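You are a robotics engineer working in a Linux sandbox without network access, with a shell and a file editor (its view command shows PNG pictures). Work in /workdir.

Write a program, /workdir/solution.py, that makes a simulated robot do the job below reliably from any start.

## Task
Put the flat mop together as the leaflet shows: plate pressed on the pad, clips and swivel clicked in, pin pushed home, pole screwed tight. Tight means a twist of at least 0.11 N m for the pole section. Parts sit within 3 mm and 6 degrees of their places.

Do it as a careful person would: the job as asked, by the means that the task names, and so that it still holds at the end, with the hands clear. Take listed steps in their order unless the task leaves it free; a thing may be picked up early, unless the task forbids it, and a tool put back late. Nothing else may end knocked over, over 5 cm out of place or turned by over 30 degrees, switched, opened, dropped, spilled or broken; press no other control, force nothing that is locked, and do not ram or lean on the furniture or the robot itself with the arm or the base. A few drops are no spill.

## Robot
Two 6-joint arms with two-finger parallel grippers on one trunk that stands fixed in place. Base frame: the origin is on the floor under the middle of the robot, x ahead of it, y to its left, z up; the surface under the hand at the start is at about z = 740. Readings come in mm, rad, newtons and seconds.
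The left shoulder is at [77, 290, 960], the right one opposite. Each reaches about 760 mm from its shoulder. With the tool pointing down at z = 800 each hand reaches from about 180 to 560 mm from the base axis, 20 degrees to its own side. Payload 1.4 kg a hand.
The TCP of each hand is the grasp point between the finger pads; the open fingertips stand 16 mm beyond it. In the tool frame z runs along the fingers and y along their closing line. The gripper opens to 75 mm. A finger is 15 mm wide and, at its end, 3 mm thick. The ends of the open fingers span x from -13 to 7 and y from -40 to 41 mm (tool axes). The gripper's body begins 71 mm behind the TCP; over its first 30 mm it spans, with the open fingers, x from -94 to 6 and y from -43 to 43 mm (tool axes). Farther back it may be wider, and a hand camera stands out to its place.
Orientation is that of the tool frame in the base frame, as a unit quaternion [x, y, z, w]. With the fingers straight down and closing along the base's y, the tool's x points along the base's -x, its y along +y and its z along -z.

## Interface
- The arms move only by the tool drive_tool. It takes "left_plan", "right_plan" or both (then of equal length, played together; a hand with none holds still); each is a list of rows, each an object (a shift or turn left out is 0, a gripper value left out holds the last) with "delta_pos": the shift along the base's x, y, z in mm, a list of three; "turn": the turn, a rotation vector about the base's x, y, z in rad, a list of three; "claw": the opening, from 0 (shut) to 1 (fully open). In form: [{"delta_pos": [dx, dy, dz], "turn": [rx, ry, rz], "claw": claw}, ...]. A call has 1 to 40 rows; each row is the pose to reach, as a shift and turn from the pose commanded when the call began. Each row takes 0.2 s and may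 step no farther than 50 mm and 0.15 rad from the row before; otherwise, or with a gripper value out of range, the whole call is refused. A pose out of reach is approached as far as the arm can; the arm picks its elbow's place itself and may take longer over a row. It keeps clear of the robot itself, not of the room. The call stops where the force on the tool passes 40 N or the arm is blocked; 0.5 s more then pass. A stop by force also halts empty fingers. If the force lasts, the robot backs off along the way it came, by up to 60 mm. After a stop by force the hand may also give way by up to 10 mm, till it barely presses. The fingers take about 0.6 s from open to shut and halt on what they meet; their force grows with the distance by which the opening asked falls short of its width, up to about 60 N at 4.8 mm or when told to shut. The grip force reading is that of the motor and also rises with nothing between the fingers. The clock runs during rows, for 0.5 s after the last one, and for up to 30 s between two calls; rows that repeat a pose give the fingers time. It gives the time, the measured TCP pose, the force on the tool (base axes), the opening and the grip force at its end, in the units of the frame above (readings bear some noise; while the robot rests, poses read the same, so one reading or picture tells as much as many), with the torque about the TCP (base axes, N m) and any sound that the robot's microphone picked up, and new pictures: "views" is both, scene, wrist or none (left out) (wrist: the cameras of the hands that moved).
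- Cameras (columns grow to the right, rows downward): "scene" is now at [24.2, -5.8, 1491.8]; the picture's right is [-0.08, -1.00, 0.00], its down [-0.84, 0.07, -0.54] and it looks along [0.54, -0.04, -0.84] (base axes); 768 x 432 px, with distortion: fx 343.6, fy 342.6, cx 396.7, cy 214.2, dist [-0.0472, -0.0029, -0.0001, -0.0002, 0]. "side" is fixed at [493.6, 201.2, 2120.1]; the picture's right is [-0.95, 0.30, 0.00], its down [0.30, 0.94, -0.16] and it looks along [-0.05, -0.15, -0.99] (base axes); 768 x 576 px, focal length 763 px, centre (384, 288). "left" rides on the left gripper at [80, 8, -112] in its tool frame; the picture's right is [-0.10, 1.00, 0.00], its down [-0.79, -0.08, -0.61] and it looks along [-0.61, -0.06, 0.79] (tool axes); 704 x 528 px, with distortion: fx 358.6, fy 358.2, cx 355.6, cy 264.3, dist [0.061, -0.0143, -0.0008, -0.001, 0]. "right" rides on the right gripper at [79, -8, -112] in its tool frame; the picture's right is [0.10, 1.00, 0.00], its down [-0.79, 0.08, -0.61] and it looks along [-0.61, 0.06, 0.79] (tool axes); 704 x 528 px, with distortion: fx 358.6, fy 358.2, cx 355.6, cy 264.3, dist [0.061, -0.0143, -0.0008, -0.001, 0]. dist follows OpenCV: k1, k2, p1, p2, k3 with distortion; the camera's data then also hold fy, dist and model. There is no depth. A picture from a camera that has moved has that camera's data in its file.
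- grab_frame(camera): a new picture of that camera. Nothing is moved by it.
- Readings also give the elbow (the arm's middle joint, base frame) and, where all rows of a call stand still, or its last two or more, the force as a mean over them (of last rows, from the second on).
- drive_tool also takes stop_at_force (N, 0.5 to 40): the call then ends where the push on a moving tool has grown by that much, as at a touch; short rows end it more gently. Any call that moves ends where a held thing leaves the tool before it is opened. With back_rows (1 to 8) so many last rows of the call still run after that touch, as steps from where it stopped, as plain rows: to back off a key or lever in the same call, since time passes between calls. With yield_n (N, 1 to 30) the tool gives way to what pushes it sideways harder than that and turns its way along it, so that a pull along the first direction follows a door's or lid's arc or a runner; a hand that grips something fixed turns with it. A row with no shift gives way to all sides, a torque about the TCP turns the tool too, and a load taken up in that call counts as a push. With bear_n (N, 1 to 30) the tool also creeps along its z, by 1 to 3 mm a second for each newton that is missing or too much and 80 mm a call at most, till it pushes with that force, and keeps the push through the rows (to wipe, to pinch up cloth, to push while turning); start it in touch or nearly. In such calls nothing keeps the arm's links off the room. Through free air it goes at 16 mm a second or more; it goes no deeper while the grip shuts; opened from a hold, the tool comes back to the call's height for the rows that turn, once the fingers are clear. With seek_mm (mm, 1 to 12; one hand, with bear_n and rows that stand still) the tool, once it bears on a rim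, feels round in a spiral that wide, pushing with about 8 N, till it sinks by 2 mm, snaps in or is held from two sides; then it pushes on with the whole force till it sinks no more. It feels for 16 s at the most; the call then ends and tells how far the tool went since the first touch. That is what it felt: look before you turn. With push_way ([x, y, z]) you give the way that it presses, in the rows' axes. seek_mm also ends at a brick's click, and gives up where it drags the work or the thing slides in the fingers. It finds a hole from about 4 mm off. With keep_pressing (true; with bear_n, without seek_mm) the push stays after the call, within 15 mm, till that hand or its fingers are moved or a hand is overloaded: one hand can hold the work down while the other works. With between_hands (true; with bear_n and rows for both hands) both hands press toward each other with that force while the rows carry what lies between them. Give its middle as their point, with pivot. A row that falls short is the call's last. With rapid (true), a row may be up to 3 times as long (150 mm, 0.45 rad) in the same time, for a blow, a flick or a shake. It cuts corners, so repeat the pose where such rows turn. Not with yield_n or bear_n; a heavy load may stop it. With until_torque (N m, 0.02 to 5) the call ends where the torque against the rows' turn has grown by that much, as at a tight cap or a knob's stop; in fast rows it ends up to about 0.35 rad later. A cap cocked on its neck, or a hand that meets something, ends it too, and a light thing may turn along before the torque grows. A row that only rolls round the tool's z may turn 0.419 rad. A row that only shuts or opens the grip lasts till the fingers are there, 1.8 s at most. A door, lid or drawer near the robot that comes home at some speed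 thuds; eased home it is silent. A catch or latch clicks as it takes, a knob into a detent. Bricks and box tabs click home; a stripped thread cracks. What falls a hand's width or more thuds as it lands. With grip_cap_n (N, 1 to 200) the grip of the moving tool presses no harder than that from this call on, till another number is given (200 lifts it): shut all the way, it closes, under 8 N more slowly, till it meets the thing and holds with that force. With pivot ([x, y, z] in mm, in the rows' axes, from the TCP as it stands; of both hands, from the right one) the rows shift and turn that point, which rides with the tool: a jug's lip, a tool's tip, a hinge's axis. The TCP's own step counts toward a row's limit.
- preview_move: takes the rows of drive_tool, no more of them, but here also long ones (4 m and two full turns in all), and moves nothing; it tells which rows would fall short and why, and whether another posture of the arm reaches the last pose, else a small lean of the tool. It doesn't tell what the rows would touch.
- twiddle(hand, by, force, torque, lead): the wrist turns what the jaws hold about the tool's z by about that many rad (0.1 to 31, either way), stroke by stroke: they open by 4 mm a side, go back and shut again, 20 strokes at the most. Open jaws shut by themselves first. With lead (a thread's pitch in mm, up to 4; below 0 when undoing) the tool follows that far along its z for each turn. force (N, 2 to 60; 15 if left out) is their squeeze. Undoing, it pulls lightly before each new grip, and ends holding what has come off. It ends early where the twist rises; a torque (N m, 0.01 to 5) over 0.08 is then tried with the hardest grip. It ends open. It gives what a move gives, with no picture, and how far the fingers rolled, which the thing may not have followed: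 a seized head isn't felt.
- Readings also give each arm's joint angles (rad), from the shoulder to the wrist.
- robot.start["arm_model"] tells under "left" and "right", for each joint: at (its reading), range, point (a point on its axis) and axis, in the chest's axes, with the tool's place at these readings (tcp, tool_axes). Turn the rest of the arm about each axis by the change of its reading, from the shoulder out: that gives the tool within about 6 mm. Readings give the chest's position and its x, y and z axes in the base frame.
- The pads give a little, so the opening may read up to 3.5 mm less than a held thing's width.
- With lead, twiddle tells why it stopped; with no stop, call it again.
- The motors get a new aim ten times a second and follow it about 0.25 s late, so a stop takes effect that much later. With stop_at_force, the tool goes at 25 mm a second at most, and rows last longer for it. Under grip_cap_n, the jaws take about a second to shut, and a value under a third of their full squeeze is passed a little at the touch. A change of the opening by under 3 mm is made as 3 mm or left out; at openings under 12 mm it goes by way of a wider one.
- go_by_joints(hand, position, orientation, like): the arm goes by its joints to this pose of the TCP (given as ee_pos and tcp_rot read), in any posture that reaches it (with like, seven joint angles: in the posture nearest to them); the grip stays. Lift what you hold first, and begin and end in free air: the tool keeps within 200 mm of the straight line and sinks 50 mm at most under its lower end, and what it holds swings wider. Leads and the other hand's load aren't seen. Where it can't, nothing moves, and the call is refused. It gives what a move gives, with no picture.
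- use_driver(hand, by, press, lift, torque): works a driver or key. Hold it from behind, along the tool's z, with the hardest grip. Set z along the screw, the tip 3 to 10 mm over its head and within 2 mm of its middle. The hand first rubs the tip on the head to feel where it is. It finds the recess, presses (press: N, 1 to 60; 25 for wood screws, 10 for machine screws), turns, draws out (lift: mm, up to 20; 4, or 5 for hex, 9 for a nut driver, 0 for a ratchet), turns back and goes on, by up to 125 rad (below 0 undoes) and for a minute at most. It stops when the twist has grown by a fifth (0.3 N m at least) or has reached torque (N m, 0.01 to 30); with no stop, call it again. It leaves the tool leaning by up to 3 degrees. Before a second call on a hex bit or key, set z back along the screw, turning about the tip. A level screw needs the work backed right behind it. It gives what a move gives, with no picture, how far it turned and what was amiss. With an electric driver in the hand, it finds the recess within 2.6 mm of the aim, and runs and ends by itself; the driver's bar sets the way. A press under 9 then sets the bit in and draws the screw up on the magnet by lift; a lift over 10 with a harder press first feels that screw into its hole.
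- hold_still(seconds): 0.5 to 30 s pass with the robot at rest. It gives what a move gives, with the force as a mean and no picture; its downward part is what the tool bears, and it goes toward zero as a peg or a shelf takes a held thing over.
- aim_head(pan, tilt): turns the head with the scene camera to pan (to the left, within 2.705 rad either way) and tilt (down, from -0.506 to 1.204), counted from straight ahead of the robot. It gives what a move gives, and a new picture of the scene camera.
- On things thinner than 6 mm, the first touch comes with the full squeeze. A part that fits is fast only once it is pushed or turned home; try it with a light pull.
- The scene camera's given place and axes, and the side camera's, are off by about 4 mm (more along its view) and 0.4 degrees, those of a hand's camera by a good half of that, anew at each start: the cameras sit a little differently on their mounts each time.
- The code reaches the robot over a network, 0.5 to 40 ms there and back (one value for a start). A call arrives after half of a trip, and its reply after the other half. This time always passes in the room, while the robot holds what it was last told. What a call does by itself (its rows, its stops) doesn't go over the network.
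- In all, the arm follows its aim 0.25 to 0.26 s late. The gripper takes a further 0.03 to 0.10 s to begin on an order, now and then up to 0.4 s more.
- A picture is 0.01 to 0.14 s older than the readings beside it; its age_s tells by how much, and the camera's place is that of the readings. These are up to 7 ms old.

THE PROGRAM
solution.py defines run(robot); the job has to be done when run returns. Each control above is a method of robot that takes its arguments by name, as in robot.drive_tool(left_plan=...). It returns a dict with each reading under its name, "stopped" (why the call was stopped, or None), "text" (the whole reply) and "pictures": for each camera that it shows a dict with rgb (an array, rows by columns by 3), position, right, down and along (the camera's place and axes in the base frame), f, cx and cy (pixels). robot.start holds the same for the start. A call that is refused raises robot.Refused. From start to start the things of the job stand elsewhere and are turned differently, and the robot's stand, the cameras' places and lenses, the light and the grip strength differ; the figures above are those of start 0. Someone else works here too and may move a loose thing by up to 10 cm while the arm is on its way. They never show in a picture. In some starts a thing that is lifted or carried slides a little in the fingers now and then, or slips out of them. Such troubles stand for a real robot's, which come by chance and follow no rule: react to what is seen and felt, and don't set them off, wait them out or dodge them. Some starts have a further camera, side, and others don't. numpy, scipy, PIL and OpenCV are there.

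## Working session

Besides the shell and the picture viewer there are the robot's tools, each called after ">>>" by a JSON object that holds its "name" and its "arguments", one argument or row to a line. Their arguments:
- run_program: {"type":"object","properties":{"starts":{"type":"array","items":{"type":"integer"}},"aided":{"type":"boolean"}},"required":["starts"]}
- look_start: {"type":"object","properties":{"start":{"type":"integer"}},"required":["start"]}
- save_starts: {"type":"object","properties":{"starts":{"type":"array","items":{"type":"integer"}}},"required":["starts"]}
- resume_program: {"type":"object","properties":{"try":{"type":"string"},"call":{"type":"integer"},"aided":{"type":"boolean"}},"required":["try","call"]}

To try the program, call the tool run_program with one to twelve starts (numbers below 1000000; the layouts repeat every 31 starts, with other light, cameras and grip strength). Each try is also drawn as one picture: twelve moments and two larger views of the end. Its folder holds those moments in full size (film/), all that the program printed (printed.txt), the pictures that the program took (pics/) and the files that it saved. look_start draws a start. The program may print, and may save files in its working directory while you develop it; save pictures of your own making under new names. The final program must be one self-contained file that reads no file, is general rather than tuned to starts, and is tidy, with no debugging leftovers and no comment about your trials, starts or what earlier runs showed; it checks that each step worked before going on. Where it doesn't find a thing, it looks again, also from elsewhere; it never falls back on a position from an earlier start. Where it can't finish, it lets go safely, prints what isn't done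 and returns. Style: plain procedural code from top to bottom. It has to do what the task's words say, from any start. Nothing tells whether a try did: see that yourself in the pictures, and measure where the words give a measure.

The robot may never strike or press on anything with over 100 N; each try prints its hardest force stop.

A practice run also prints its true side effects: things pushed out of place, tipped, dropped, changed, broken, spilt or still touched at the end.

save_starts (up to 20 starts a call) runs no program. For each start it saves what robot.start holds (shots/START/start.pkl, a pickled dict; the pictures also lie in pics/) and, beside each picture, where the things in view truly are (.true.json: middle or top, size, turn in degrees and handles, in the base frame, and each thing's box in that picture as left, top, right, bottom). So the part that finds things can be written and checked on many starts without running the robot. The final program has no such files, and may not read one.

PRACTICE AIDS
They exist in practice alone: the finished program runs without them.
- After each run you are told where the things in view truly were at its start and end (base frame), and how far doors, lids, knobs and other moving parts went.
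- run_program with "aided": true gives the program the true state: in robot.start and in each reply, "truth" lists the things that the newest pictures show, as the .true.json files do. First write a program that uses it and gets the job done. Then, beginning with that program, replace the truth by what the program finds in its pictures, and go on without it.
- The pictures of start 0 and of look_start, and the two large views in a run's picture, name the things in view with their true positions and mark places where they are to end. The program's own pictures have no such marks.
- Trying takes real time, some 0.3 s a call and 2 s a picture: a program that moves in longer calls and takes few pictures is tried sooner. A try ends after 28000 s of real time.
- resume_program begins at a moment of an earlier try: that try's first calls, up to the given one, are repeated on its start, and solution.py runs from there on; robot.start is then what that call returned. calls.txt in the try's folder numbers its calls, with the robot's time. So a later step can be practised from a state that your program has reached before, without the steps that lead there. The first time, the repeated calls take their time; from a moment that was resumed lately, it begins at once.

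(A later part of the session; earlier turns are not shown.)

```bash
cd /workdir && wc -l src/*.py && cat b.sh && cat src/j_steps.py
```

```text
   213 src/a_kin.py
   106 src/b_parts.py
    86 src/b_shapes.py
   222 src/c_plan.py
   194 src/d_vision.py
    40 src/e1.py
    43 src/e2.py
    32 src/e3.py
    35 src/e4.py
    26 src/e5.py
    43 src/e6.py
    33 src/e7.py
    70 src/e8.py
    32 src/e9.py
   249 src/e_robot.py
   211 src/f_see.py
   297 src/g_find.py
   184 src/h_grasp.py
   207 src/i_handle.py
   636 src/j_steps.py
    11 src/m1.py
   140 src/old_kin.py
    99 src/x_dev.py
    21 src/x_dog.py
    71 src/x_log.py
  3301 total
#!/bin/bash
cd /workdir; ./mk.sh a_kin b_shapes b_parts c_plan d_vision e_robot f_see g_find h_grasp i_handle j_steps x_dog x_log "$@"; python3 -m py_compile solution.py && python3 -m pyflakes solution.py 2>/dev/null | head


# ---------------------------------------------------------------- putting a held part into its seat

FORK_SEAT = pose(None, (0, 0, 3.5))
SEATS = {"clip": [pose(None, (s * SLOT_AT, 0, PLATE_TOP - 7.3)) for s in (1, -1)], "fork": [FORK_SEAT],
         "socket": [shifted(FORK_SEAT, (HOLE_AT - 14) * UP)],
         "pin": [pose(spin(2, a)) @ pose(None, (0, -13, 3.5 + HOLE_AT)) for a in (0, math.pi)],
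         "pole": [shifted(FORK_SEAT, (HOLE_AT + 70 - STUB) * UP)]}

# For each kind of part, in mm: how deep its seat is, how well it has to be lined up, how much may be left to go in the end,
# how far it may then be off the seat's line, and how far past the rim the pushes are aimed.
ENTRIES = {"clip": (8, 0.6, 5.5, 2.2, (9,)), "fork": (20.5, 0.6, 16.0, 2.2, (9, 22)), "socket": (26, 0.6, 2.0, 2.5, (9, 29, 34, 40)),
           "pin": (32, 0.8, 32.8, 1.4, (6,)), "pole": (26, 1.2, 17.0, 14.0, (10, 20))}
GAP, HOVER = 4.5, 32.0


def watch(hand, point, name, toward, distance, slope, room=22):
    """Bring the other hand's camera to see a point where this hand works. Tells whether it could."""
    S["busy"] = {hand}
    for _ in range(2):
        q, _ = viewpoint(OTHER[hand], point, name, distance, slope=slope, room=room, toward=toward)
        if q is not None:
            travel(OTHER[hand], q, 75.0)
            S["busy"].add(OTHER[hand])
            return True
    park(OTHER[hand])
    return False


def dismiss(hand):
    """Send the hand that has looked on back to its side."""
    park(OTHER[hand])
    S["busy"].clear()


def onlooker_view(hand):
    """The other hand's view of the mop, or else the head's, brought into line with where the mop is thought to be."""
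    view = dict(hand_view(OTHER[hand]) if OTHER[hand] in S["busy"] else head_view(), loose=belief(5, 1.2))
    fit([view], [body(mop_pieces(), S["at"]["plate"], belief(0.1, 0.01))], surroundings("plate", *S["seat"]), (24, 16, 10, 7, 5))
    return view


def sight_seat(hand, seat, earlier=(), strict=True):
    """Measure the held part against the mop, with the other hand's camera too if that is near. Gives the part's goal."""
    views, name = [hand_view(hand), *earlier], S["load"][hand][0]
    if OTHER[hand] in S["busy"]:
        views.append(onlooker_view(hand))
    mop = body(mop_pieces(), S["at"]["plate"], belief((2.5, 2.5, 2), (0.4, 0.4, 0.7)))
    held, mop = fit(views, [held_body(hand), mop], surroundings(name, "plate", *S["seat"]), (14, 10, 7, 5, 3, 2, 2))
    note('seat', name, round(held['score'], 2), round(mop['score'], 2), D(twist(inv(mop['T'] @ seat) @ held['T'], np.eye(4))), truly('plate', kind_of(name).replace('pole', 'section')))
    if strict and (mop["score"] < 0.3 or held["score"] < 0.25):
        raise Trouble(f"the {kind_of(name)} or the mop isn't where it should be")
    note_grip(hand, held["T"])
    if mop["score"] > 0.3:
        put("plate", mop["T"])
    return S["at"]["plate"] @ seat


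def short_of(name, goal):
    """How far a part still has to go into its seat, and how far it is off that line."""
    off, way = goal[:3, 3] - S["at"][name][:3, 3], way_in(name, goal)
    return off @ way, np.linalg.norm(off - (off @ way) * way)


def line_up(hand, target, gap, tolerance, bias):
    """Run up to a gap before a target, stroke after stroke, till the held part arrives in line. Gives the tool's pose and the bias."""
    name = S["load"][hand][0]
    T = tool_for(hand, shifted(target, -gap * way_in(name, target)))
    for k in range(10):
        lack = come_in(hand, T, way_in(name, target), 0, bias)
        note('stroke', k, (S['at'][name] - target)[:3, 3])
        if short_of(name, target)[1] < tolerance + 0.08 * k:
            break
        bias = bias + lack / min(k + (2.5 if bias.any() else 1.5), 3)
    return T, bias


def insert(hand, seat, goal, aim=sight_seat):
    """Bring the held part into its seat without force: measure, line up before the rim, go on, and see that it went in."""
    name, bias = S["load"][hand][0], np.zeros(6)
    depth, tolerance, most_left, most_aside, pushes = ENTRIES[kind_of(name)]
    way, across = way_in(name, goal), tool(hand)[:3, 1]
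    for number in range(10):
        come_in(hand, tool_for(hand, shifted(goal, -(depth + 10) * way)), way, 0, bias)
        check_grip(hand)
        if number == 1 and OTHER[hand] not in S["busy"]:
            watch(hand, goal[:3, 3] - depth * way, name, across * np.sign(across @ (0.5, SIDE[hand], 0)), (160, 220), (22, 40), 30)
        target = shifted(aim(hand, seat), np.cross(way, S["rng"].normal(0, min(1.0, 0.3 * max(0, number - 1)), 3)))
        T, bias = line_up(hand, target, depth + GAP, tolerance, bias)
        for start, end in zip((-GAP, *pushes), pushes):
            come_in(hand, T, way, GAP + end, bias, GAP + start)
            note('went on', (S['at'][name] - target)[:3, 3])
            goal = sight_seat(hand, seat)
            left, aside = short_of(name, goal)
            if not 1 < left < depth - 2.5:
                break
        note('insert', name, number, round(left, 1), round(aside, 1), S['force'][hand])
        if left < most_left and aside < most_aside:
            return goal
    raise Trouble(f"the {kind_of(name)} doesn't go into its place")


def bring(name, seats, short=0.0):
    """Fetch a part and carry it to before one of its seats, wherever the mop then lies. Gives the hand and the seat."""
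    inspect("plate")
    seats, depth = [T for seat in seats for T in twins(name, seat)], ENTRIES[kind_of(name)][0] + POLE_SLIDE * (name == "pole")

    def goals():
        return [shifted(T, -short * way_in(name, T)) for T in S["at"]["plate"] @ seats]

    hand, goal = fetch(name, goals, depth + 30 - short)
    seat = seats[np.abs(np.array(goals()) - goal).sum((1, 2)).argmin()]
    for _ in range(3):
        goal = S["at"]["plate"] @ seat
        carry(hand, shifted(goal, -(depth + 20) * way_in(name, goal)))
        if name == "pole" and watch(hand, apply(goal, 35 * UP), name, SIDE[hand] * EY, (200, 260), (25, 45), 35):
            found = spot_plate(hand_view(OTHER[hand]))
        else:
            found = spot_plate(hand_view(hand))
        put(name, tool(hand) @ S["load"][hand][1])
        if found and np.linalg.norm((S["at"]["plate"] @ seat - goal)[:3, 3]) < 8:
            return hand, seat
    raise Trouble("the mop isn't where it was seen")


def leave_in(hand, seat):
    """Let go of a part that now sits on the mop."""
    S["seat"][S["load"][hand][0]] = seat
    settle_mop(2, 0.5)
    let_go(hand)


def look_in_seat(name, point):
    """Measure from two sides how a part sits on the mop. Gives its twist off its seat in the plate's axes, or None."""
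    seat, lines, views = S["seat"][name], [], []
    for side in (1, -1, 0):
        toward = side * S["at"]["plate"][:3, 0] + 0.4 * EX
        view = len(views) < 2 and close_view(name, apply(S["at"]["plate"] @ seat, point), (170, 230), (22, 45), lines, toward)
        result = view and spot_plate(view)
        if result:
            views.append(dict(view, T=inv(result["T"]) @ view["T"]))
    if not views:
        raise Trouble("the mop isn't where it was seen")
    plate = S["at"]["plate"]
    views = [dict(view, T=plate @ view["T"], loose=belief(1, 0.2)) for view in views]
    bodies = [body([(form_of(name), np.eye(4))], plate @ seat, belief(5, 4)), body(mop_pieces(name), plate, belief(0.1, 0.02))]
    part = fit(views, bodies, surroundings("plate", *S["seat"]), (14, 10, 7, 5, 3, 2, 2))[0]
    note('in seat', name, len(views), round(part['score'], 2), round(part['count']), D(twist(inv(plate) @ part['T'], seat)), truly('plate', kind_of(name).replace('pole', 'section')))
    return twist(inv(plate) @ part["T"], seat) if part["score"] > 0.35 else None


def unseat(name, steps):
    """A part has turned out not to be in its seat: it is a loose thing again, and these steps are to be done anew."""
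    del S["seat"][name]
    S["upset"].add(name)
    S["done"] -= set(steps)
    raise Trouble(f"the {kind_of(name)} isn't in its place")


# ---------------------------------------------------------------- the steps of the leaflet


def prepare():
    """Find the table and the things on it, and learn the arms' errors."""
    for pan in (0.0, 0.5, -0.5):
        call("aim_head", pan=pan, tilt=1.0)
        view = head_view()
        if not pan:
            find_table(view)
        matches = survey(view, [name for name in THINGS if name not in S["at"]])
        note('survey', {name: round(m, 2) for name, m in matches.items()})
        if "plate" in S["at"]:
            break
    else:
        hunt("plate")
    if pan:
        call("aim_head", pan=0.0, tilt=1.0)
    plate_may_have_moved(2.0, 0.5)
    for hand in HANDS:
        calibrate(hand)
    for name in PARTS:
        if name not in S["at"]:
            hunt(name)


def clear_off(name, room):
    """Move the small parts aside that lie on the plate or the pad or right beside it."""
    for part in SMALL_PARTS:
        points = apply(inv(S["at"][name]), apply(S["at"][part], form_of(part)["core"]))
        if (np.abs(points[:, :2]) < np.add(corners_of(name).max(0)[:2], room)).all(1).any():
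            move_aside(part)


def pad_views(hand, pad):
    """Views of the held plate over the pad, from both sides of the end that the other hand can get at."""
    end, views = pad[:3, 0] * np.sign(pad[1, 0] * SIDE[OTHER[hand]]), []
    for side in (-0.8, 0.8):
        if watch(hand, pad[:3, 3] + 125 * end + 15 * UP, "plate", side * EX - end, (220, 300), (35, 55), 30) or (side > 0 and not views):
            views.append(dict(onlooker_view(hand), loose=belief(4, 0.6)))
    return views


def sight_pad(hand, views):
    """Measure the held plate against the pad under it. Gives the plate's goal."""
    pad = body([(FORMS["pad"], np.eye(4))], S["at"]["pad"], belief((4, 4, 1.5), (0.3, 0.3, 1.5)))
    plate, pad = fit([hand_view(hand), *views], [held_body(hand), pad], surroundings("plate", "pad"), (16, 12, 9, 7, 5, 3, 2, 2))
    note('pad', len(views), round(plate['score'], 2), round(pad['score'], 2), round(pad['count']), D(twist(plate['T'], nearest_twin('plate', shifted(pad['T'], 9 * UP), plate['T']))), truly('pad', 'plate'))
    if plate["score"] < 0.35 or pad["score"] < 0.3:
        raise Trouble("the plate or the pad isn't where it should be")
    note_grip(hand, plate["T"])
    put("pad", pad["T"])
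    return nearest_twin("plate", shifted(pad["T"], PAD_TOP * UP), plate["T"])


def pad_hangs_on(views):
    """Tell whether the pad's border shows all round the lifted plate."""
    border = np.vstack([samples((-170, s * 51, 0), (170, s * 51, 0), 6) for s in (1, -1)]
                       + [samples((s * 168.5, -45, 0), (s * 168.5, 45, 0), 3) for s in (1, -1)])
    tints = []
    for view in views:
        image = np.where(silhouette(view, ["plate"], 1) | (view["free"] == 0), np.nan, tint(view["rgb"]))
        pixels = project(view, apply(S["at"]["plate"], border))[None].astype(np.float32)
        tints += [value for value in cv2.remap(image, pixels, None, cv2.INTER_NEAREST, borderValue=np.nan)[0] if np.isfinite(value)]
    note('lifted', len(tints), tints and np.percentile(tints, (10, 20, 50, 90)), truly('pad', 'plate'))
    return len(tints) > 10 and np.percentile(tints, 20) > 0.04


def land_plate(hand, goal, onlooker):
    """Line the plate up over the pad, as a camera that has stood still sees it, and bring it down till it just touches."""
    bias, still = np.zeros(6), onlooker.get("hand") == OTHER[hand] and OTHER[hand] in S["busy"]
    for gap in (9.0, GAP, GAP, GAP, GAP, GAP):
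        T, bias = line_up(hand, goal, gap, 0.55 if gap == GAP else 1.2, bias)
        check_load(hand)
        if still:
            view = dict(hand_view(OTHER[hand]), T=onlooker["T"])
            seen = fit_one(view, FORMS["plate"], S["at"]["plate"], belief((3, 3, 0.3), (0.15, 0.15, 0.3)), surroundings("plate"))
            note('landing', gap, round(seen['score'], 2), D(twist(seen['T'], S['at']['plate'])), D(twist(seen['T'], goal)), truly('pad', 'plate'))
            if seen["score"] > 0.4:
                note_grip(hand, seen["T"])
        left, aside = short_of("plate", goal)
        if gap == GAP and aside < 0.9 and left < GAP + 2:
            break
    come_in(hand, T, -UP, left + 1, bias, 0)
    note('went on', left, (S['at']['plate'] - goal)[:3, 3])


def lay_plate():
    """Set the plate on the pad and press it, till the pad comes up with it."""
    if "pad" not in S["seat"]:
        clear_off("plate", 8)
        clear_off("pad", 12)
        if np.linalg.norm((S["at"]["plate"] - S["at"]["pad"])[:2, 3]) > 60:
            inspect("pad")
    hand, goal = fetch("plate", lambda: twins("plate", shifted(level(S["at"]["pad"], TABLE), PAD_TOP * UP)))
    carry(hand, shifted(goal, HOVER * UP))
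    for force in (26, 32, 36, 36, None):
        come_in(hand, tool_for(hand, shifted(goal, HOVER * UP)), -UP)
        check_load(hand)
        views = pad_views(hand, goal)
        if "pad" in S["seat"]:
            if pad_hangs_on(views):
                return dismiss(hand)
            del S["seat"]["pad"]
            put("pad", shifted(goal, -PAD_TOP * UP))
        if force:
            goal = sight_pad(hand, views)
            land_plate(hand, goal, views[-1])
            T, S["seat"]["pad"] = tool(hand), pose(None, -PAD_TOP * UP)
            press((hand, T, -force * UP), ramp=6)
            press((hand, T, 0 * UP), ramp=8)
            slide(hand, shifted(T, 20 * UP), free=False)
    raise Trouble("the pad doesn't stick to the plate")


def bench_cost(places):
    """How awkward it is for the later steps to have the mop lie at these places."""
    turn = wrap(np.arctan2(places[:, 1, 0], places[:, 0, 0]) - heading(BENCH), math.pi)
    return (np.linalg.norm((places[:, :2, 3] - BENCH[:2, 3]) / (40, 55), axis=1) ** 2 + (turn / 0.2) ** 2
            + 0.6 * mop_room_cost(places, ("plate", "pad")))


def move_to_bench():
    """Set the mop down where both hands can work on it."""
    hand = holder_of("plate")
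    if hand is None:
        inspect("plate")
        if plate_lies_flat() and bench_cost(S["at"]["plate"][None])[0] < 4:
            return
        hand, _ = fetch("plate", lambda: twins("plate", BENCH))
    places = np.array([pose(spin(2, a + half) @ BENCH[:3, :3], BENCH[:3, 3] + (x, y, 0)) for x in range(-75, 121, 15)
< truncated lines 321-340 >
...seat)
    dismiss(hand)
    T = tool(hand)
    for force, rock in ((6, 0), (11, 0), (15, 0), (19, 0), (24, 0), (29, 0), (29, 0.2), (29, -0.2), (34, 0)):
        if not clicked():
            press((hand, T, -force * UP, rock * T[:3, 1]))
            note('press', force, S['force'][hand], S['sounds'])
    press((hand, T, -2 * UP), ramp=6)
    if not clicked():
        raise Trouble(f"the {kind_of(name)} doesn't click")
    leave_in(hand, seat)
    if not clicked():
        unseat(name, ())


def set_socket():
    hand, seat = bring("socket", SEATS["socket"])
    insert(hand, seat, S["at"]["plate"] @ seat)
    dismiss(hand)
    leave_in(hand, seat)
    check_socket()


def check_socket():
    off = look_in_seat("socket", 45 * UP)
    if off is None or np.linalg.norm(off[:3]) > 2.5 or np.linalg.norm(off[3:5]) > 0.1:
        unseat("socket", ("socket set in the fork",))


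def shows(hand, T, point):
    """Whether a hand's camera has a point in sight past its shut fingers, for an array of tool poses, and the sight lines."""
    camera = T @ S["mount"][hand]
    seen = (inv(camera) @ np.r_[point, 1])[:, :3]
    across, down = seen[:, 0] / np.maximum(seen[:, 2], 1), seen[:, 1] / np.maximum(seen[:, 2], 1)
    free = (np.abs(across) < 0.75) & (np.abs(down) < 0.55) & ((down < -0.15) | (np.abs(across) > 0.25 + 0.3 * down))
    return free, (point - camera[:, :3, 3]) / np.linalg.norm(seen, axis=1)[:, None]


HOLD, BRACE = 30.0, 13.0


def hold_down(hand, sweep, point, way):
    """Set shut fingers on the plate where they can hold it against a push and see a point, clear of the other arm's commands."""
    rng, n, plate, force = S["rng"], 20000, S["at"]["plate"], -HOLD * UP - BRACE * way
    along = rng.uniform(35, 112, n)
    tips = apply(plate, np.column_stack([along * np.sign(plate[1, 0] * SIDE[hand]), rng.uniform(-28, 28, n), np.full(n, PLATE_TOP)]))
    R = spin(2, rng.uniform(-math.pi, math.pi, n)) @ spin(1, rng.uniform(0.1, 0.85, n)) @ spin(2, rng.uniform(-math.pi, math.pi, n)) @ TOOL_DOWN
    T = pose(R, tips - R @ (1, 0, 15) + UP * (5.6 * np.abs(R[:, 2, :1]) + 2.8 * np.abs(R[:, 2, 1:2])))
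    q, ok = joints_for(hand, T, 0.1)
    above, ok_above = joints_for(hand, shifted(T, 25 * UP), 0.05)
    T, q, above, along = (a[ok & ok_above] for a in (T, q, above, along))
    in_view, sight = shows(hand, T, point)
    share = bearable(hand, q, force)
    leant = q + share[:, None] * (tip_slopes(hand, q) @ force) / STIFFNESS / 1000
    holding = share * (0.58 * HOLD + BRACE) * (1 - along / 175)
    cost = -np.minimum(holding, 20) + 6 * ~in_view + 12 * np.maximum(0, 0.1 - sight @ way) + 4 * (sight @ way) ** 2
    best = np.argsort(cost)[:3000]
    for postures, theirs in itertools.product((leant, q, above), sweep):
        if len(best):
            best = best[arm_gaps(hand, *arm_balls(hand, postures[best], hand_balls(hand, 0.0)), theirs) > 10][:600]
    for postures, skip, least in ((q, ("plate",), 10), (above, (), 10), (q, (), -2)):
        if len(best):
            best = best[clearance(hand, postures[best], 0.0, skip=skip, alone=True) > least]
    if not len(best):
        raise Trouble("no room to hold the mop down")
    note('hold', holding[best[0]], in_view[best[0]], sight[best[0]] @ way, along[best[0]], np.degrees(q[best[0]]).round())
    S["busy"].update(HANDS)
    set_grip(hand, 0.0)
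    travel(hand, above[best[0]])
    come_in(hand, T[best[0]], -UP, 5.0)
    rest = tool(hand)
    press((hand, rest, -10 * UP))
    return rest


def start_pin():
    """Push the pin about halfway in while the other hand holds the mop."""
    hand, seat = bring("pin", SEATS["pin"], 12)
    goal, other = sight_seat(hand, seat), OTHER[hand]
    way = way_in("pin", goal)
    sweep = [leaning(hand, tool_for(hand, shifted(goal, -left * way)), force * way) for left, force in ((60, 0), (30, 0), (14, 0), (22, 20))]
    rest = hold_down(other, sweep, goal[:3, 3] - 5 * way, way)
    try:
        for _ in range(3):
            goal = insert(hand, seat, goal)
            for force in range(4, 26, 2):
                left, aside = short_of("pin", goal)
                if left < 17 or aside > 3 or not press((hand, tool_for(hand, shifted(goal, -left * way)), force * way),
                                                       (other, rest, -min(HOLD, 10 + 2 * force) * UP - min(BRACE, 0.7 * force) * way)):
                    break
                goal = sight_seat(hand, seat, strict=False)
                note('press', force, S['force'][hand], S['force'][other])
            press((hand, tool_for(hand, shifted(goal, -short_of("pin", goal)[0] * way)), way), (other, rest, -10 * UP), ramp=8)
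            left, aside = short_of("pin", sight_seat(hand, seat, strict=False))
            if left < 22 and aside < 3:
                break
        else:
            raise Trouble("the pin doesn't go in")
    except Trouble:
        slide(hand, shifted(tool(hand), -25 * way), free=False)
        raise
    leave_in(hand, seat @ pose(None, (0, -left, 0)))
    press((other, rest, 0 * UP), ramp=6)
    slide(other, shifted(tool(other), 35 * UP), free=False)
    park(other)


def squeeze_pose(seat, left):
    """A hand and a tool pose (in the plate's frame) whose fingers close on the pin's head and, beside its hole, on the fork."""
    way, choices = (S["at"]["plate"] @ seat)[:3, 1], []
    for hand, slant, flip in itertools.product(HANDS, np.radians(np.r_[-56:-15:4, 16:57:4]), (0, math.pi)):
        R = spin(1, slant) @ spin(2, flip) @ TOOL_DOWN
        local = pose(seat[:3, :3] @ R, apply(seat, (0, (5 - left) / 2, 0) - R @ (1, 0, 15 + 6.3)))
        T = S["at"]["plate"] @ local
        q, ok = joints_for(hand, np.array([T, shifted(T, -STANDOFF * T[:3, 2]), shifted(T, left / 2 * way)]), 0.05)
        if ok.all() and min(clearance(hand, q[:2], min(75, 58 + left), alone=True).min(),
                            clearance(hand, q[2], 47.0, skip=("pin", "fork"), alone=True)[0]) > 0.5:
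            margin = np.minimum(q[0] - Q_LOW, Q_HIGH - q[0])
            choices.append((2 * np.exp(-margin / 0.15).sum() + 4 * abs(abs(slant) - 0.65) + 0.5 * S["rng"].random(), hand, local))
    if not choices:
        raise Trouble("no room to push the pin home")
    return min(choices, key=lambda choice: choice[0])[1:]


def pin_seat():
    """The pin's seat on the side where it sticks, and how far it is from home."""
    seat = min(SEATS["pin"], key=lambda T: np.linalg.norm((T - S["seat"]["pin"])[:3, 3]))
    return seat, -(inv(seat) @ S["seat"]["pin"])[1, 3]


def measure_pin():
    off = look_in_seat("pin", -12 * EY)
    if off is None:
        unseat("pin", ("pin started",))
    seat = pin_seat()[0]
    S["seat"]["pin"] = shifted(S["seat"]["pin"], seat[:3, 1] * (off[:3] @ seat[:3, 1]))
    put("plate", S["at"]["plate"])


def squeeze_pin():
    """Push the pin home by closing the fingers on its head and the fork's far cheek."""
    measure_pin()
    seat, left = pin_seat()
    hand, local = squeeze_pose(seat, left)
    if not approach(hand, "plate", local, min(75, 58 + left)):
        raise Trouble("the mop isn't where it was seen")
    for cap in (14, 22, 30, 42):
        set_grip(hand, 0.0, grip_cap_n=cap)
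        note('cap', cap, S['opening'][hand], S['sounds'])
    width = S["opening"][hand]
    if width > 44:
        S["seat"]["pin"] = shifted(S["seat"]["pin"], seat[:3, 1] * (left - max(0, width - 46.8)))
    set_grip(hand, min(75, max(62, width + 12)), grip_cap_n=200)
    slide(hand, shifted(tool(hand), -STANDOFF * tool(hand)[:3, 2]))
    settle_mop(6, 1)
    measure_pin()
    if not 44 < width < 47.8 or pin_seat()[1] > 3:
        raise Trouble("the pin isn't home")


def find_pole_end(hand, views):
    """Fit the held pole, which may have slid down and turned in the fingers."""
    pole, tips, fits = S["at"]["pole"], apply(tool(hand), 7 * UP), []
    for angle, slid in itertools.product(range(-16, 17, 4), (0, 17, 34, 51)):
        T = turned(shifted(pole, -slid * pole[:3, 2]), math.radians(angle) * tool(hand)[:3, 1], tips)
        prior = about(tips - T[:3, 3], belief((1.5, 1.5, 12), 5, T[:3, :3]))
        result = fit([dict(view) for view in views], [body([(FORMS["pole"], np.eye(4))], T, prior)], surroundings("pole"),
                     (20, 14, 10, 7, 5, 3, 2, 2))[0]
        fits.append(dict(result, merit=result["score"] - 0.002 * abs(angle) - 0.001 * slid))
    best = max(fits, key=lambda result: result["merit"])
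    note('pole end', len(views), round(best['score'], 2), round(best['count']), D(twist(best['T'], pole)), truly('section'))
    return best


def sight_pole(hand, seat):
    """Measure the pole's end against the socket, with the other hand's camera from two sides."""
    goal, views = S["at"]["plate"] @ seat, []
    gap = short_of("pole", goal)[0]
    for side, toward in enumerate((SIDE[hand] * EY, EX)):
        if watch(hand, apply(goal, (17 + gap / 2) * UP), "pole", toward, (115 + gap, 165 + gap), (20, 35), 35) or (side and not views):
            views.append(dict(onlooker_view(hand), loose=belief(1.5, 0.4)))
    best = find_pole_end(hand, views)
    if best["score"] < 0.5:
        raise Trouble("the pole doesn't sit well in the fingers")
    note_grip(hand, best["T"])
    return sight_seat(hand, seat, [dict(view, loose=belief(5, 1.2)) for view in views[:len(views) - (OTHER[hand] in S["busy"])]])


def start_pole():
    """Stand the pole in the socket, on its thread; the hand keeps hold of it."""
    hand, seat = bring("pole", SEATS["pole"])
    goal = insert(hand, seat, sight_pole(hand, seat), sight_pole)
    S["seat"]["pole"], S["load"][hand], S["screwing"] = shifted(seat, short_of("pole", goal)[0] * UP), None, hand
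    dismiss(hand)


def arc(hand, T, point, angle):
    """The postures in which the tool goes round a point by an angle, as far as it can."""
    q, ok = joints_for(hand, orbit(T, point, np.linspace(0, angle, math.ceil(abs(angle) / 0.06) + 1)), 0.06)
    return q[:np.cumprod(ok).sum()]


def swing(hand, path, force):
    rows = led(hand, path) + [give(hand, q, force) for q in path]
    send({hand: (np.vstack([timed(hand, rows[:1], 20.0), rows[1:], rows[-1]]), None)})


def mop_from_above(T):
    """Where the head's camera has the mop, starting from a pose."""
    return fit([head_view()], [body(mop_pieces("pole"), T, belief((8, 8, 3), (0.5, 0.5, 5)))], surroundings("plate", *S["seat"]), (5, 5, 5, 4, 3, 2, 2))[0]["T"]


def grasp_pole():
    """Take hold of the pole where it stands in the socket. Gives the hand."""
    inspect("plate")
    costs = goal_costs("pole", [S["at"]["pole"]], 10)
    hand = min(HANDS, key=lambda hand: costs[hand][0].min())
    if not np.isfinite(costs[hand][0].min()) or not approach(hand, "pole", GRASPS["pole"]["T"][costs[hand][0].argmin()], 52.0):
        raise Trouble("the pole can't be taken where it stands")
    set_grip(hand, 0.0)
    return hand


def screw_pole():
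    """Turn the pole stroke by stroke, a little at a time, till the twist rises or the mop turns along."""
    hand = S.pop("screwing", None) or grasp_pole()
    T, point = tool(hand), apply(S["at"]["plate"], SEATS["pole"][0][:3, 3])
    T = shifted(T, (point - apply(T, 7 * UP)) * (1, 1, 0))
    seen, twists = mop_from_above(S["at"]["plate"]), [0.0, 0.0]
    for stroke in range(16):
        path = arc(hand, T, point, 2.3)
        if len(path) < 10:
            raise Trouble("no room to turn the pole")
        for k in range(1, len(path), 3):
            swing(hand, path[k:k + 3], -3 * UP)
            twists.append(S["torque"][hand][2])
            note('turn', stroke, k, twists[-1], S['force'][hand], round(tool(hand)[2, 3], 1), S['sounds'][-1:])
            tight = np.mean(twists[-3:]) > TIGHT
            if tight:
                break
        press((hand, tool(hand), 0 * UP))
        set_grip(hand, 52.0)
        now = mop_from_above(seen)
        moved, seen = twist(now, seen) * (1, 1, 0, 0, 0, 1), now
        note('stroke', stroke, D(moved), truly('section', 'socket', 'plate'))
        put("plate", nudged(S["at"]["plate"], moved))
        if tight or moved[5] < -0.1:
            break
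        T, point = shifted(T, moved[:3]), point + moved[:3]
        swing(hand, arc(hand, T, point, 2.3)[::-2], 0 * UP)
        come_in(hand, T, T[:3, 2])
        set_grip(hand, 0.0)
        if not 16 < S["opening"][hand] < 31:
            raise Trouble("the fingers have missed the pole")
    else:
        raise Trouble("the pole doesn't get tight")
    slide(hand, shifted(tool(hand), -60 * tool(hand)[:3, 2]))
    S["seat"]["pole"] = shifted(S["seat"]["pole"], UP * (SEATS["pole"][0] - S["seat"]["pole"])[2, 3])
    settle_mop(5, 2)
    if check_pole() > 2.5:
        raise Trouble("the pole isn't screwed home")


def check_pole():
    """See that the pole stands in the socket. Gives how far it is from home."""
    off = look_in_seat("pole", 35 * UP)
    if off is None:
        unseat("pole", ("pole stood in the socket",))
    S["seat"]["pole"] = shifted(S["seat"]["pole"], off[2] * UP)
    put("plate", S["at"]["plate"])
    return (S["seat"]["pole"] - SEATS["pole"][0])[2, 3]


TIGHT = 0.16
STEPS = {"things found": prepare, "plate pressed on the pad": lay_plate, "mop laid ready": move_to_bench,
         "first clip clicked in": lambda: click_in("clip1"), "second clip clicked in": lambda: click_in("clip2"),
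         "fork clicked in": lambda: click_in("fork"), "socket set in the fork": set_socket, "pin started": start_pin,
         "pin pushed home": squeeze_pin, "pole stood in the socket": start_pole, "pole screwed tight": screw_pole}


def withdraw():
    """Get both hands out of the work, with nothing left in them, and park them."""
    S["busy"].clear()
    S.pop("screwing", None)
    for hand in sorted(HANDS, key=lambda hand: S["load"][hand] is not None):
        back_off(hand)
    for hand in HANDS:
        park(hand)


def recover():
    withdraw()
    if "things found" in S["done"]:
        look_round()
    if "socket" in S["seat"] and "pin" not in S["seat"]:
        check_socket()
    if "pole" in S["seat"]:
        check_pole()


def run(robot):
    begin(robot)
    clear_the_view()
    failures, troubled = dict.fromkeys(STEPS, 0), False
    for _ in range(50):
        step = next((step for step in STEPS if step not in S["done"]), None)
        if step is None or failures[step] >= 8:
            break
        try:
            if troubled:
                recover()
            troubled = False
            note('STEP', step)
            STEPS[step]()
            S["done"].add(step)
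            S["busy"].clear()
        except Trouble as trouble:
            note('TROUBLE', trouble)
            failures[step] += 1
            troubled = True
    try:
        withdraw()
    except Trouble as trouble:
        print("The hands could not be taken clear:", trouble)
    missing = [step for step in STEPS if step not in S["done"]]
    print("Not done: " + ", ".join(missing) if missing else "The mop is put together.")
```

```bash
cd /workdir && sed -n 226,262p src/j_steps.py; cat src/e_robot.py
```

```text
    return len(tints) > 10 and np.percentile(tints, 20) > 0.04


def land_plate(hand, goal, onlooker):
    """Line the plate up over the pad, as a camera that has stood still sees it, and bring it down till it just touches."""
    bias, still = np.zeros(6), onlooker.get("hand") == OTHER[hand] and OTHER[hand] in S["busy"]
    for gap in (9.0, GAP, GAP, GAP, GAP, GAP):
        T, bias = line_up(hand, goal, gap, 0.55 if gap == GAP else 1.2, bias)
        check_load(hand)
        if still:
            view = dict(hand_view(OTHER[hand]), T=onlooker["T"])
            seen = fit_one(view, FORMS["plate"], S["at"]["plate"], belief((3, 3, 0.3), (0.15, 0.15, 0.3)), surroundings("plate"))
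            note('landing', gap, round(seen['score'], 2), D(twist(seen['T'], S['at']['plate'])), D(twist(seen['T'], goal)), truly('pad', 'plate'))
            if seen["score"] > 0.4:
                note_grip(hand, seen["T"])
        left, aside = short_of("plate", goal)
        if gap == GAP and aside < 0.9 and left < GAP + 2:
            break
    come_in(hand, T, -UP, left + 1, bias, 0)
    note('went on', left, (S['at']['plate'] - goal)[:3, 3])


def lay_plate():
    """Set the plate on the pad and press it, till the pad comes up with it."""
    if "pad" not in S["seat"]:
        clear_off("plate", 8)
        clear_off("pad", 12)
        if np.linalg.norm((S["at"]["plate"] - S["at"]["pad"])[:2, 3]) > 60:
            inspect("pad")
    hand, goal = fetch("plate", lambda: twins("plate", shifted(level(S["at"]["pad"], TABLE), PAD_TOP * UP)))
    carry(hand, shifted(goal, HOVER * UP))
    for force in (26, 32, 36, 36, None):
        come_in(hand, tool_for(hand, shifted(goal, HOVER * UP)), -UP)
        check_load(hand)
        views = pad_views(hand, goal)
        if "pad" in S["seat"]:
            if pad_hangs_on(views):


# ---------------------------------------------------------------- moving the arms
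# The arms are commanded by joint angles, which are turned into rows of the nominal tool pose.


def call(control, **arguments):
    try:
        reply = getattr(S["robot"], control)(**arguments)
    except S["robot"].Refused as refusal:
        raise Trouble(f"a move was refused ({refusal})") from None
    take_readings(reply)
    return reply


def read_pose(reply, hand):
    return pose(Rotation.from_quat(reply[hand + "_tcp_rot"]).as_matrix(), reply[hand + "_ee_pos"])


def take_readings(reply):
    for hand in HANDS:
        if hand + "_ee_pos" in reply:
            S["read"][hand] = read_pose(reply, hand)
            S["q"][hand] = (np.delete(reply[hand + "_joint angles"], 2) + nominal_joints(hand, S["read"][hand])[0]) / 2
            S["opening"][hand] = reply[hand + "_opening"]
            S["force"][hand] = np.array(reply[hand + "_contact_force"])
            S["torque"][hand] = np.array(reply[hand + "_wrist_torque"])
            if S["load"][hand]:
                put(S["load"][hand][0], tool(hand) @ S["load"][hand][1])
    S["sounds"] += [str(reply["heard"])] if reply.get("heard") else []


def put(name, T):
    """Note where a thing is; what sits on the plate goes with it."""
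    S["at"][name] = T
    if name == "plate":
        for part, seat in S["seat"].items():
            S["at"][part] = T @ seat


def holder_of(name):
    return next((hand for hand in HANDS if S["load"][hand] and S["load"][hand][0] == name), None)


def tool(hand):
    return tool_at(hand, S["q"][hand])


def send(plans, **options):
    """Play joint rows {hand: (rows, opening)}. The fingers move during the last rows; an opening of None holds the grip."""
    length = max(len(rows) for rows, _ in plans.values())
    for first in range(0, length, 40):
        arguments, ends = {}, {}
        for hand, (rows, opening) in plans.items():
            part = np.asarray(rows)[np.minimum(np.arange(first, min(first + 40, length)), len(rows) - 1)]
            steps = [twist(T, S["aim"][hand]) for T in chain(hand, part)[4]]
            grip = {} if opening is None else {"claw": float(np.clip(opening / 75, 0, 1))}
            arguments[hand + "_plan"] = [{"delta_pos": d[:3].tolist(), "turn": d[3:].tolist(), **(grip if k >= length - 7 else {})}
                                         for k, d in enumerate(steps, first)]
            ends[hand] = part[-1]
        if len(S["busy"]) > 1 and any("would fall short" in key for key in call("preview_move", **arguments)):
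            raise Trouble("the arms would be in each other's way")
        reply = call("drive_tool", **arguments, **options)
        short = [str(value) for key, value in reply.items() if "out of reach" in key]
        for hand in plans:
            S["cmd"][hand] = S["q"][hand] if reply["stopped"] or short else ends[hand]
            S["aim"][hand] = chain(hand, S["cmd"][hand])[4]
        if reply["stopped"] or short:
            S["adrift"].update(plans)
            raise Trouble(reply["stopped"] or short[0])


def timed(hand, path, speed):
    """Rows that follow a joint path from the present command at `speed` mm a row, easing in and out."""
    path = np.vstack([S["cmd"][hand], path])
    path = np.vstack([between(a, b, 0.02) for a, b in zip(path, path[1:])])
    T = chain(hand, path)[4]
    turn = np.arccos(np.clip((np.einsum("nij,nij->n", T[1:, :3, :3], T[:-1, :3, :3]) - 1) / 2, -1, 1))
    cost = np.maximum(np.linalg.norm(np.diff(T[:, :3, 3], axis=0), axis=1) / speed, turn / min(0.14, speed / 250))
    length = np.r_[0, np.cumsum(np.maximum(cost, np.abs(np.diff(path, axis=0)).max(1) / 0.16) + 1e-9)]
    n = math.ceil(length[-1] + 1.5)
    pace = np.minimum(1, 0.4 * np.minimum(np.arange(1, n + 1), np.arange(n, 0, -1)))
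    if pace.sum() < length[-1]:
        pace = np.insert(pace, n // 2, 1.0)
    at = np.cumsum(pace) * length[-1] / pace.sum()
    return np.column_stack([np.interp(at, length, path[:, j]) for j in range(6)])


def follow(hand, path, speed=40.0, opening=None, rest=0):
    rows = timed(hand, path, speed)
    send({hand: (np.vstack([rows] + [rows[-1]] * rest), opening)})


WEIGHTS = {"plate": 2.0, "pole": 0.8}
PARK = np.array([-1.5, -0.25, 1.5, 1.25, math.pi / 2, 0.0])
RUN_UP = 18.0


def parked(hand):
    return np.abs(S["q"][hand] - PARK).max() < 0.1


def park(hand):
    """Take an arm out to its side. If one of its moves was cut short, its command is set afresh there."""
    S["busy"].discard(hand)
    if not parked(hand):
        follow(hand, route(hand, PARK, S["opening"][hand]), 42.0)
    if hand in S["adrift"]:
        S["adrift"].discard(hand)
        note('adrift', np.degrees(S['q'][hand] - PARK))
        T = chain(hand, PARK)[4]
        call("go_by_joints", hand=hand, position=T[:3, 3].tolist(), orientation=Rotation.from_matrix(T[:3, :3]).as_quat().tolist(),
             like=np.insert(PARK, 2, 0.0).tolist())
        S["cmd"][hand], S["aim"][hand] = PARK, T
        note('afresh', np.degrees(S['q'][hand] - PARK))


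def travel(hand, goal, opening=None):
    """Go to a posture by a clear way; the other arm makes room first, unless it has work there."""
    if OTHER[hand] not in S["busy"]:
        park(OTHER[hand])
    path = route(hand, goal, max(S["opening"][hand], opening or 0))
    follow(hand, led(hand, path), 28.0 if S["load"][hand] else 42.0, opening, rest=1)
    if np.linalg.norm(tool(hand)[:3, 3] - tool_at(hand, goal)[:3, 3]) > 25:
        raise Trouble(f"the {hand} arm didn't get to its place")


def give(hand, q, force, moment=(0, 0, 0)):
    """How far the joints' command has to lead for the tool to push (N) and twist (N m) like this."""
    return jacobian(hand, q).T @ np.r_[np.asarray(force) / 1000, moment] / STIFFNESS


def sag(hand, q):
    return give(hand, q, UP * WEIGHTS.get(S["load"][hand][0], 0.0)) if S["load"][hand] else np.zeros(6)


def led(hand, path):
    """Commands that make the joints follow a path in spite of their friction and the load."""
    lift, last, rows = sag(hand, path[-1]), S["q"][hand], []
    lag = np.clip(S["cmd"][hand] - last - lift, -1.4 * FRICTION, 1.4 * FRICTION)
    for q in path:
        moving = np.abs(q - last) > 0.007
        lag, last = np.where(moving, 0.85 * np.sign(q - last) * FRICTION, lag), np.where(moving, q, last)
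        rows.append(q + lift + lag)
    return np.array(rows)


def posture(hand, T):
    q, ok = joints_for(hand, T, 0.0)
    if not ok:
        raise Trouble(f"out of the {hand} arm's reach")
    return q


def miss(hand, T):
    return np.linalg.norm(twist(T, tool(hand)) * (1, 1, 0.6, 40, 40, 40))


def slide(hand, T, speed=10.0, opening=None, free=True):
    """Move the tool along a straight line."""
    path = straight(hand, tool(hand), T, speed)
    if path is None:
        raise Trouble(f"no straight way for the {hand} arm")
    if len(path) > 2:
        path = np.insert(path, -1, 0.3 * path[-2] + 0.7 * path[-1], axis=0)
    send({hand: (led(hand, path[1:]), opening)})
    if free and miss(hand, T) > 14:
        raise Trouble(f"something is in the {hand} hand's way")


def come_in(hand, T, way, beyond=0.0, bias=0.0, start=-RUN_UP):
    """Draw back from a pose and run up to it in one even stroke, so that every joint arrives sliding.

    Gives what the joints lack at the end; that is the bias for the next stroke.
    """
    z = np.r_[start, np.arange(start, beyond - 0.5, 2.0), beyond, beyond][:, None]
    q, ok = joints_for(hand, shifted(T, z * way), 0.0)
    if not ok.all():
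        raise Trouble(f"out of the {hand} arm's reach")
    slope = (posture(hand, T) - posture(hand, shifted(T, -6 * way))) / 6
    wind_up = np.maximum(0, 1.8 * FRICTION - 12 * np.abs(slope)) * np.clip((z + 6) / 12, -1, 0)
    rows = q + sag(hand, q[-1]) + bias + np.sign(slope) * (FRICTION * np.clip((z + 15) / 3, -1, 1) + wind_up)
    send({hand: (np.vstack([timed(hand, rows[:1], 9.0), rows[1:]]), None)})
    if not beyond and miss(hand, T) > 14:
        raise Trouble(f"something is in the {hand} hand's way")
    return q[-1] - S["q"][hand]


def set_grip(hand, opening, **options):
    send({hand: (np.array([S["cmd"][hand]] * 3), opening)}, **options)


def leaning(hand, T, force, moment=(0, 0, 0)):
    """The command that asks for a pose and, on top of it, a push (N) and a twist (N m) at the tool's point."""
    q = posture(hand, T)
    lead = give(hand, q, force, moment)
    d = twist(*chain(hand, np.array([q + lead, q]))[4])
    lead /= max(1, np.linalg.norm(d[:3]) / MOST_LEAD[0], np.linalg.norm(d[3:]) / MOST_LEAD[1])
    return np.clip(q + sag(hand, q) + lead + np.clip(lead, -FRICTION, FRICTION), Q_LOW + 0.005, Q_HIGH - 0.005)


def press(*pushes, ramp=4.0):
    """Build up pushes (hand, pose, force, twist) slowly and hold them. Tells whether the arms could."""
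    try:
        plans = {}
        for hand, *push in pushes:
            goal = leaning(hand, *push)
            d = twist(*chain(hand, np.array([goal, S["cmd"][hand]]))[4])
            count = math.ceil(max(1, np.linalg.norm(d[:3]) / (2 * ramp), np.linalg.norm(d[3:]) / (0.015 * ramp)))
            plans[hand] = np.vstack([np.linspace(S["cmd"][hand], goal, count + 1)[1:], goal, goal]), None
        send(plans)
    except Trouble as trouble:
        note('press failed', trouble)
        return False
    return True


def clear_the_view():
    """Raise both hands above everything and swing the arms out to the sides."""
    for stage in ("up", "out"):
        plans = {}
        for hand in HANDS:
            T = tool(hand)
            if stage == "up":
                out = unit((T[:3, 3] - arm_base(hand)) * (1, 1, 0))
                goal = turned(shifted(T, UP * (1085 - T[2, 3])), np.cross(out, UP) * 0.6, T[:3, 3] * (1, 1, 0) + 1085 * UP)
                d = twist(goal, T)
                path = joints_for(hand, np.array([nudged(T, d * np.r_[[k] * 3, [k ** 1.5] * 3]) for k in np.linspace(0.1, 1, 10)]))[0]
                path = np.clip(path, Q_LOW + 0.02, Q_HIGH - 0.02)
            else:
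                path = [np.r_[S["q"][hand][0], PARK[1:]], PARK]
            plans[hand] = (timed(hand, path, 40.0), 75.0)
        send(plans)


def begin(robot):
    degree = math.radians(1)
    mean = np.r_[0, 0, 0, np.array([0, -0.3, 0, 0.35, 0.3, 0, 0, 0, 0.03, 0.02, 0.7]) * degree]
    spread = np.diag(np.r_[1, 1, 1, np.array([0.2, 0.3, 0.6, 0.5, 0.5, 2.5, 2.5, 2, 0.03, 0.06, 0.2]) * degree] ** 2)
    shared = np.diag(np.r_[10, 10, 1.5, np.zeros(11)] ** 2)
    S.clear()
    S.update(robot=robot, sounds=[], rng=np.random.default_rng(0), table=(pose(None, (450, 0, TABLE)), np.array([200.0, 450.0])),
             x=np.r_[mean, mean, 0, 0, 0], P=block_diag(np.block([[spread + shared, shared], [shared, spread + shared]]), np.eye(3)),
             **{key: {} for key in ("at", "seat", "read", "q", "opening", "force", "torque", "gain", "mount", "used", "width")},
             **{key: set() for key in ("seen", "upset", "busy", "adrift", "done")}, load=dict.fromkeys(HANDS))
    take_readings(robot.start)
    S["aim"], S["cmd"] = dict(S["read"]), dict(S["q"])
    for hand in HANDS:
        S["mount"][hand] = inv(S["read"][hand]) @ camera_pose(robot.start["pictures"][hand])
```

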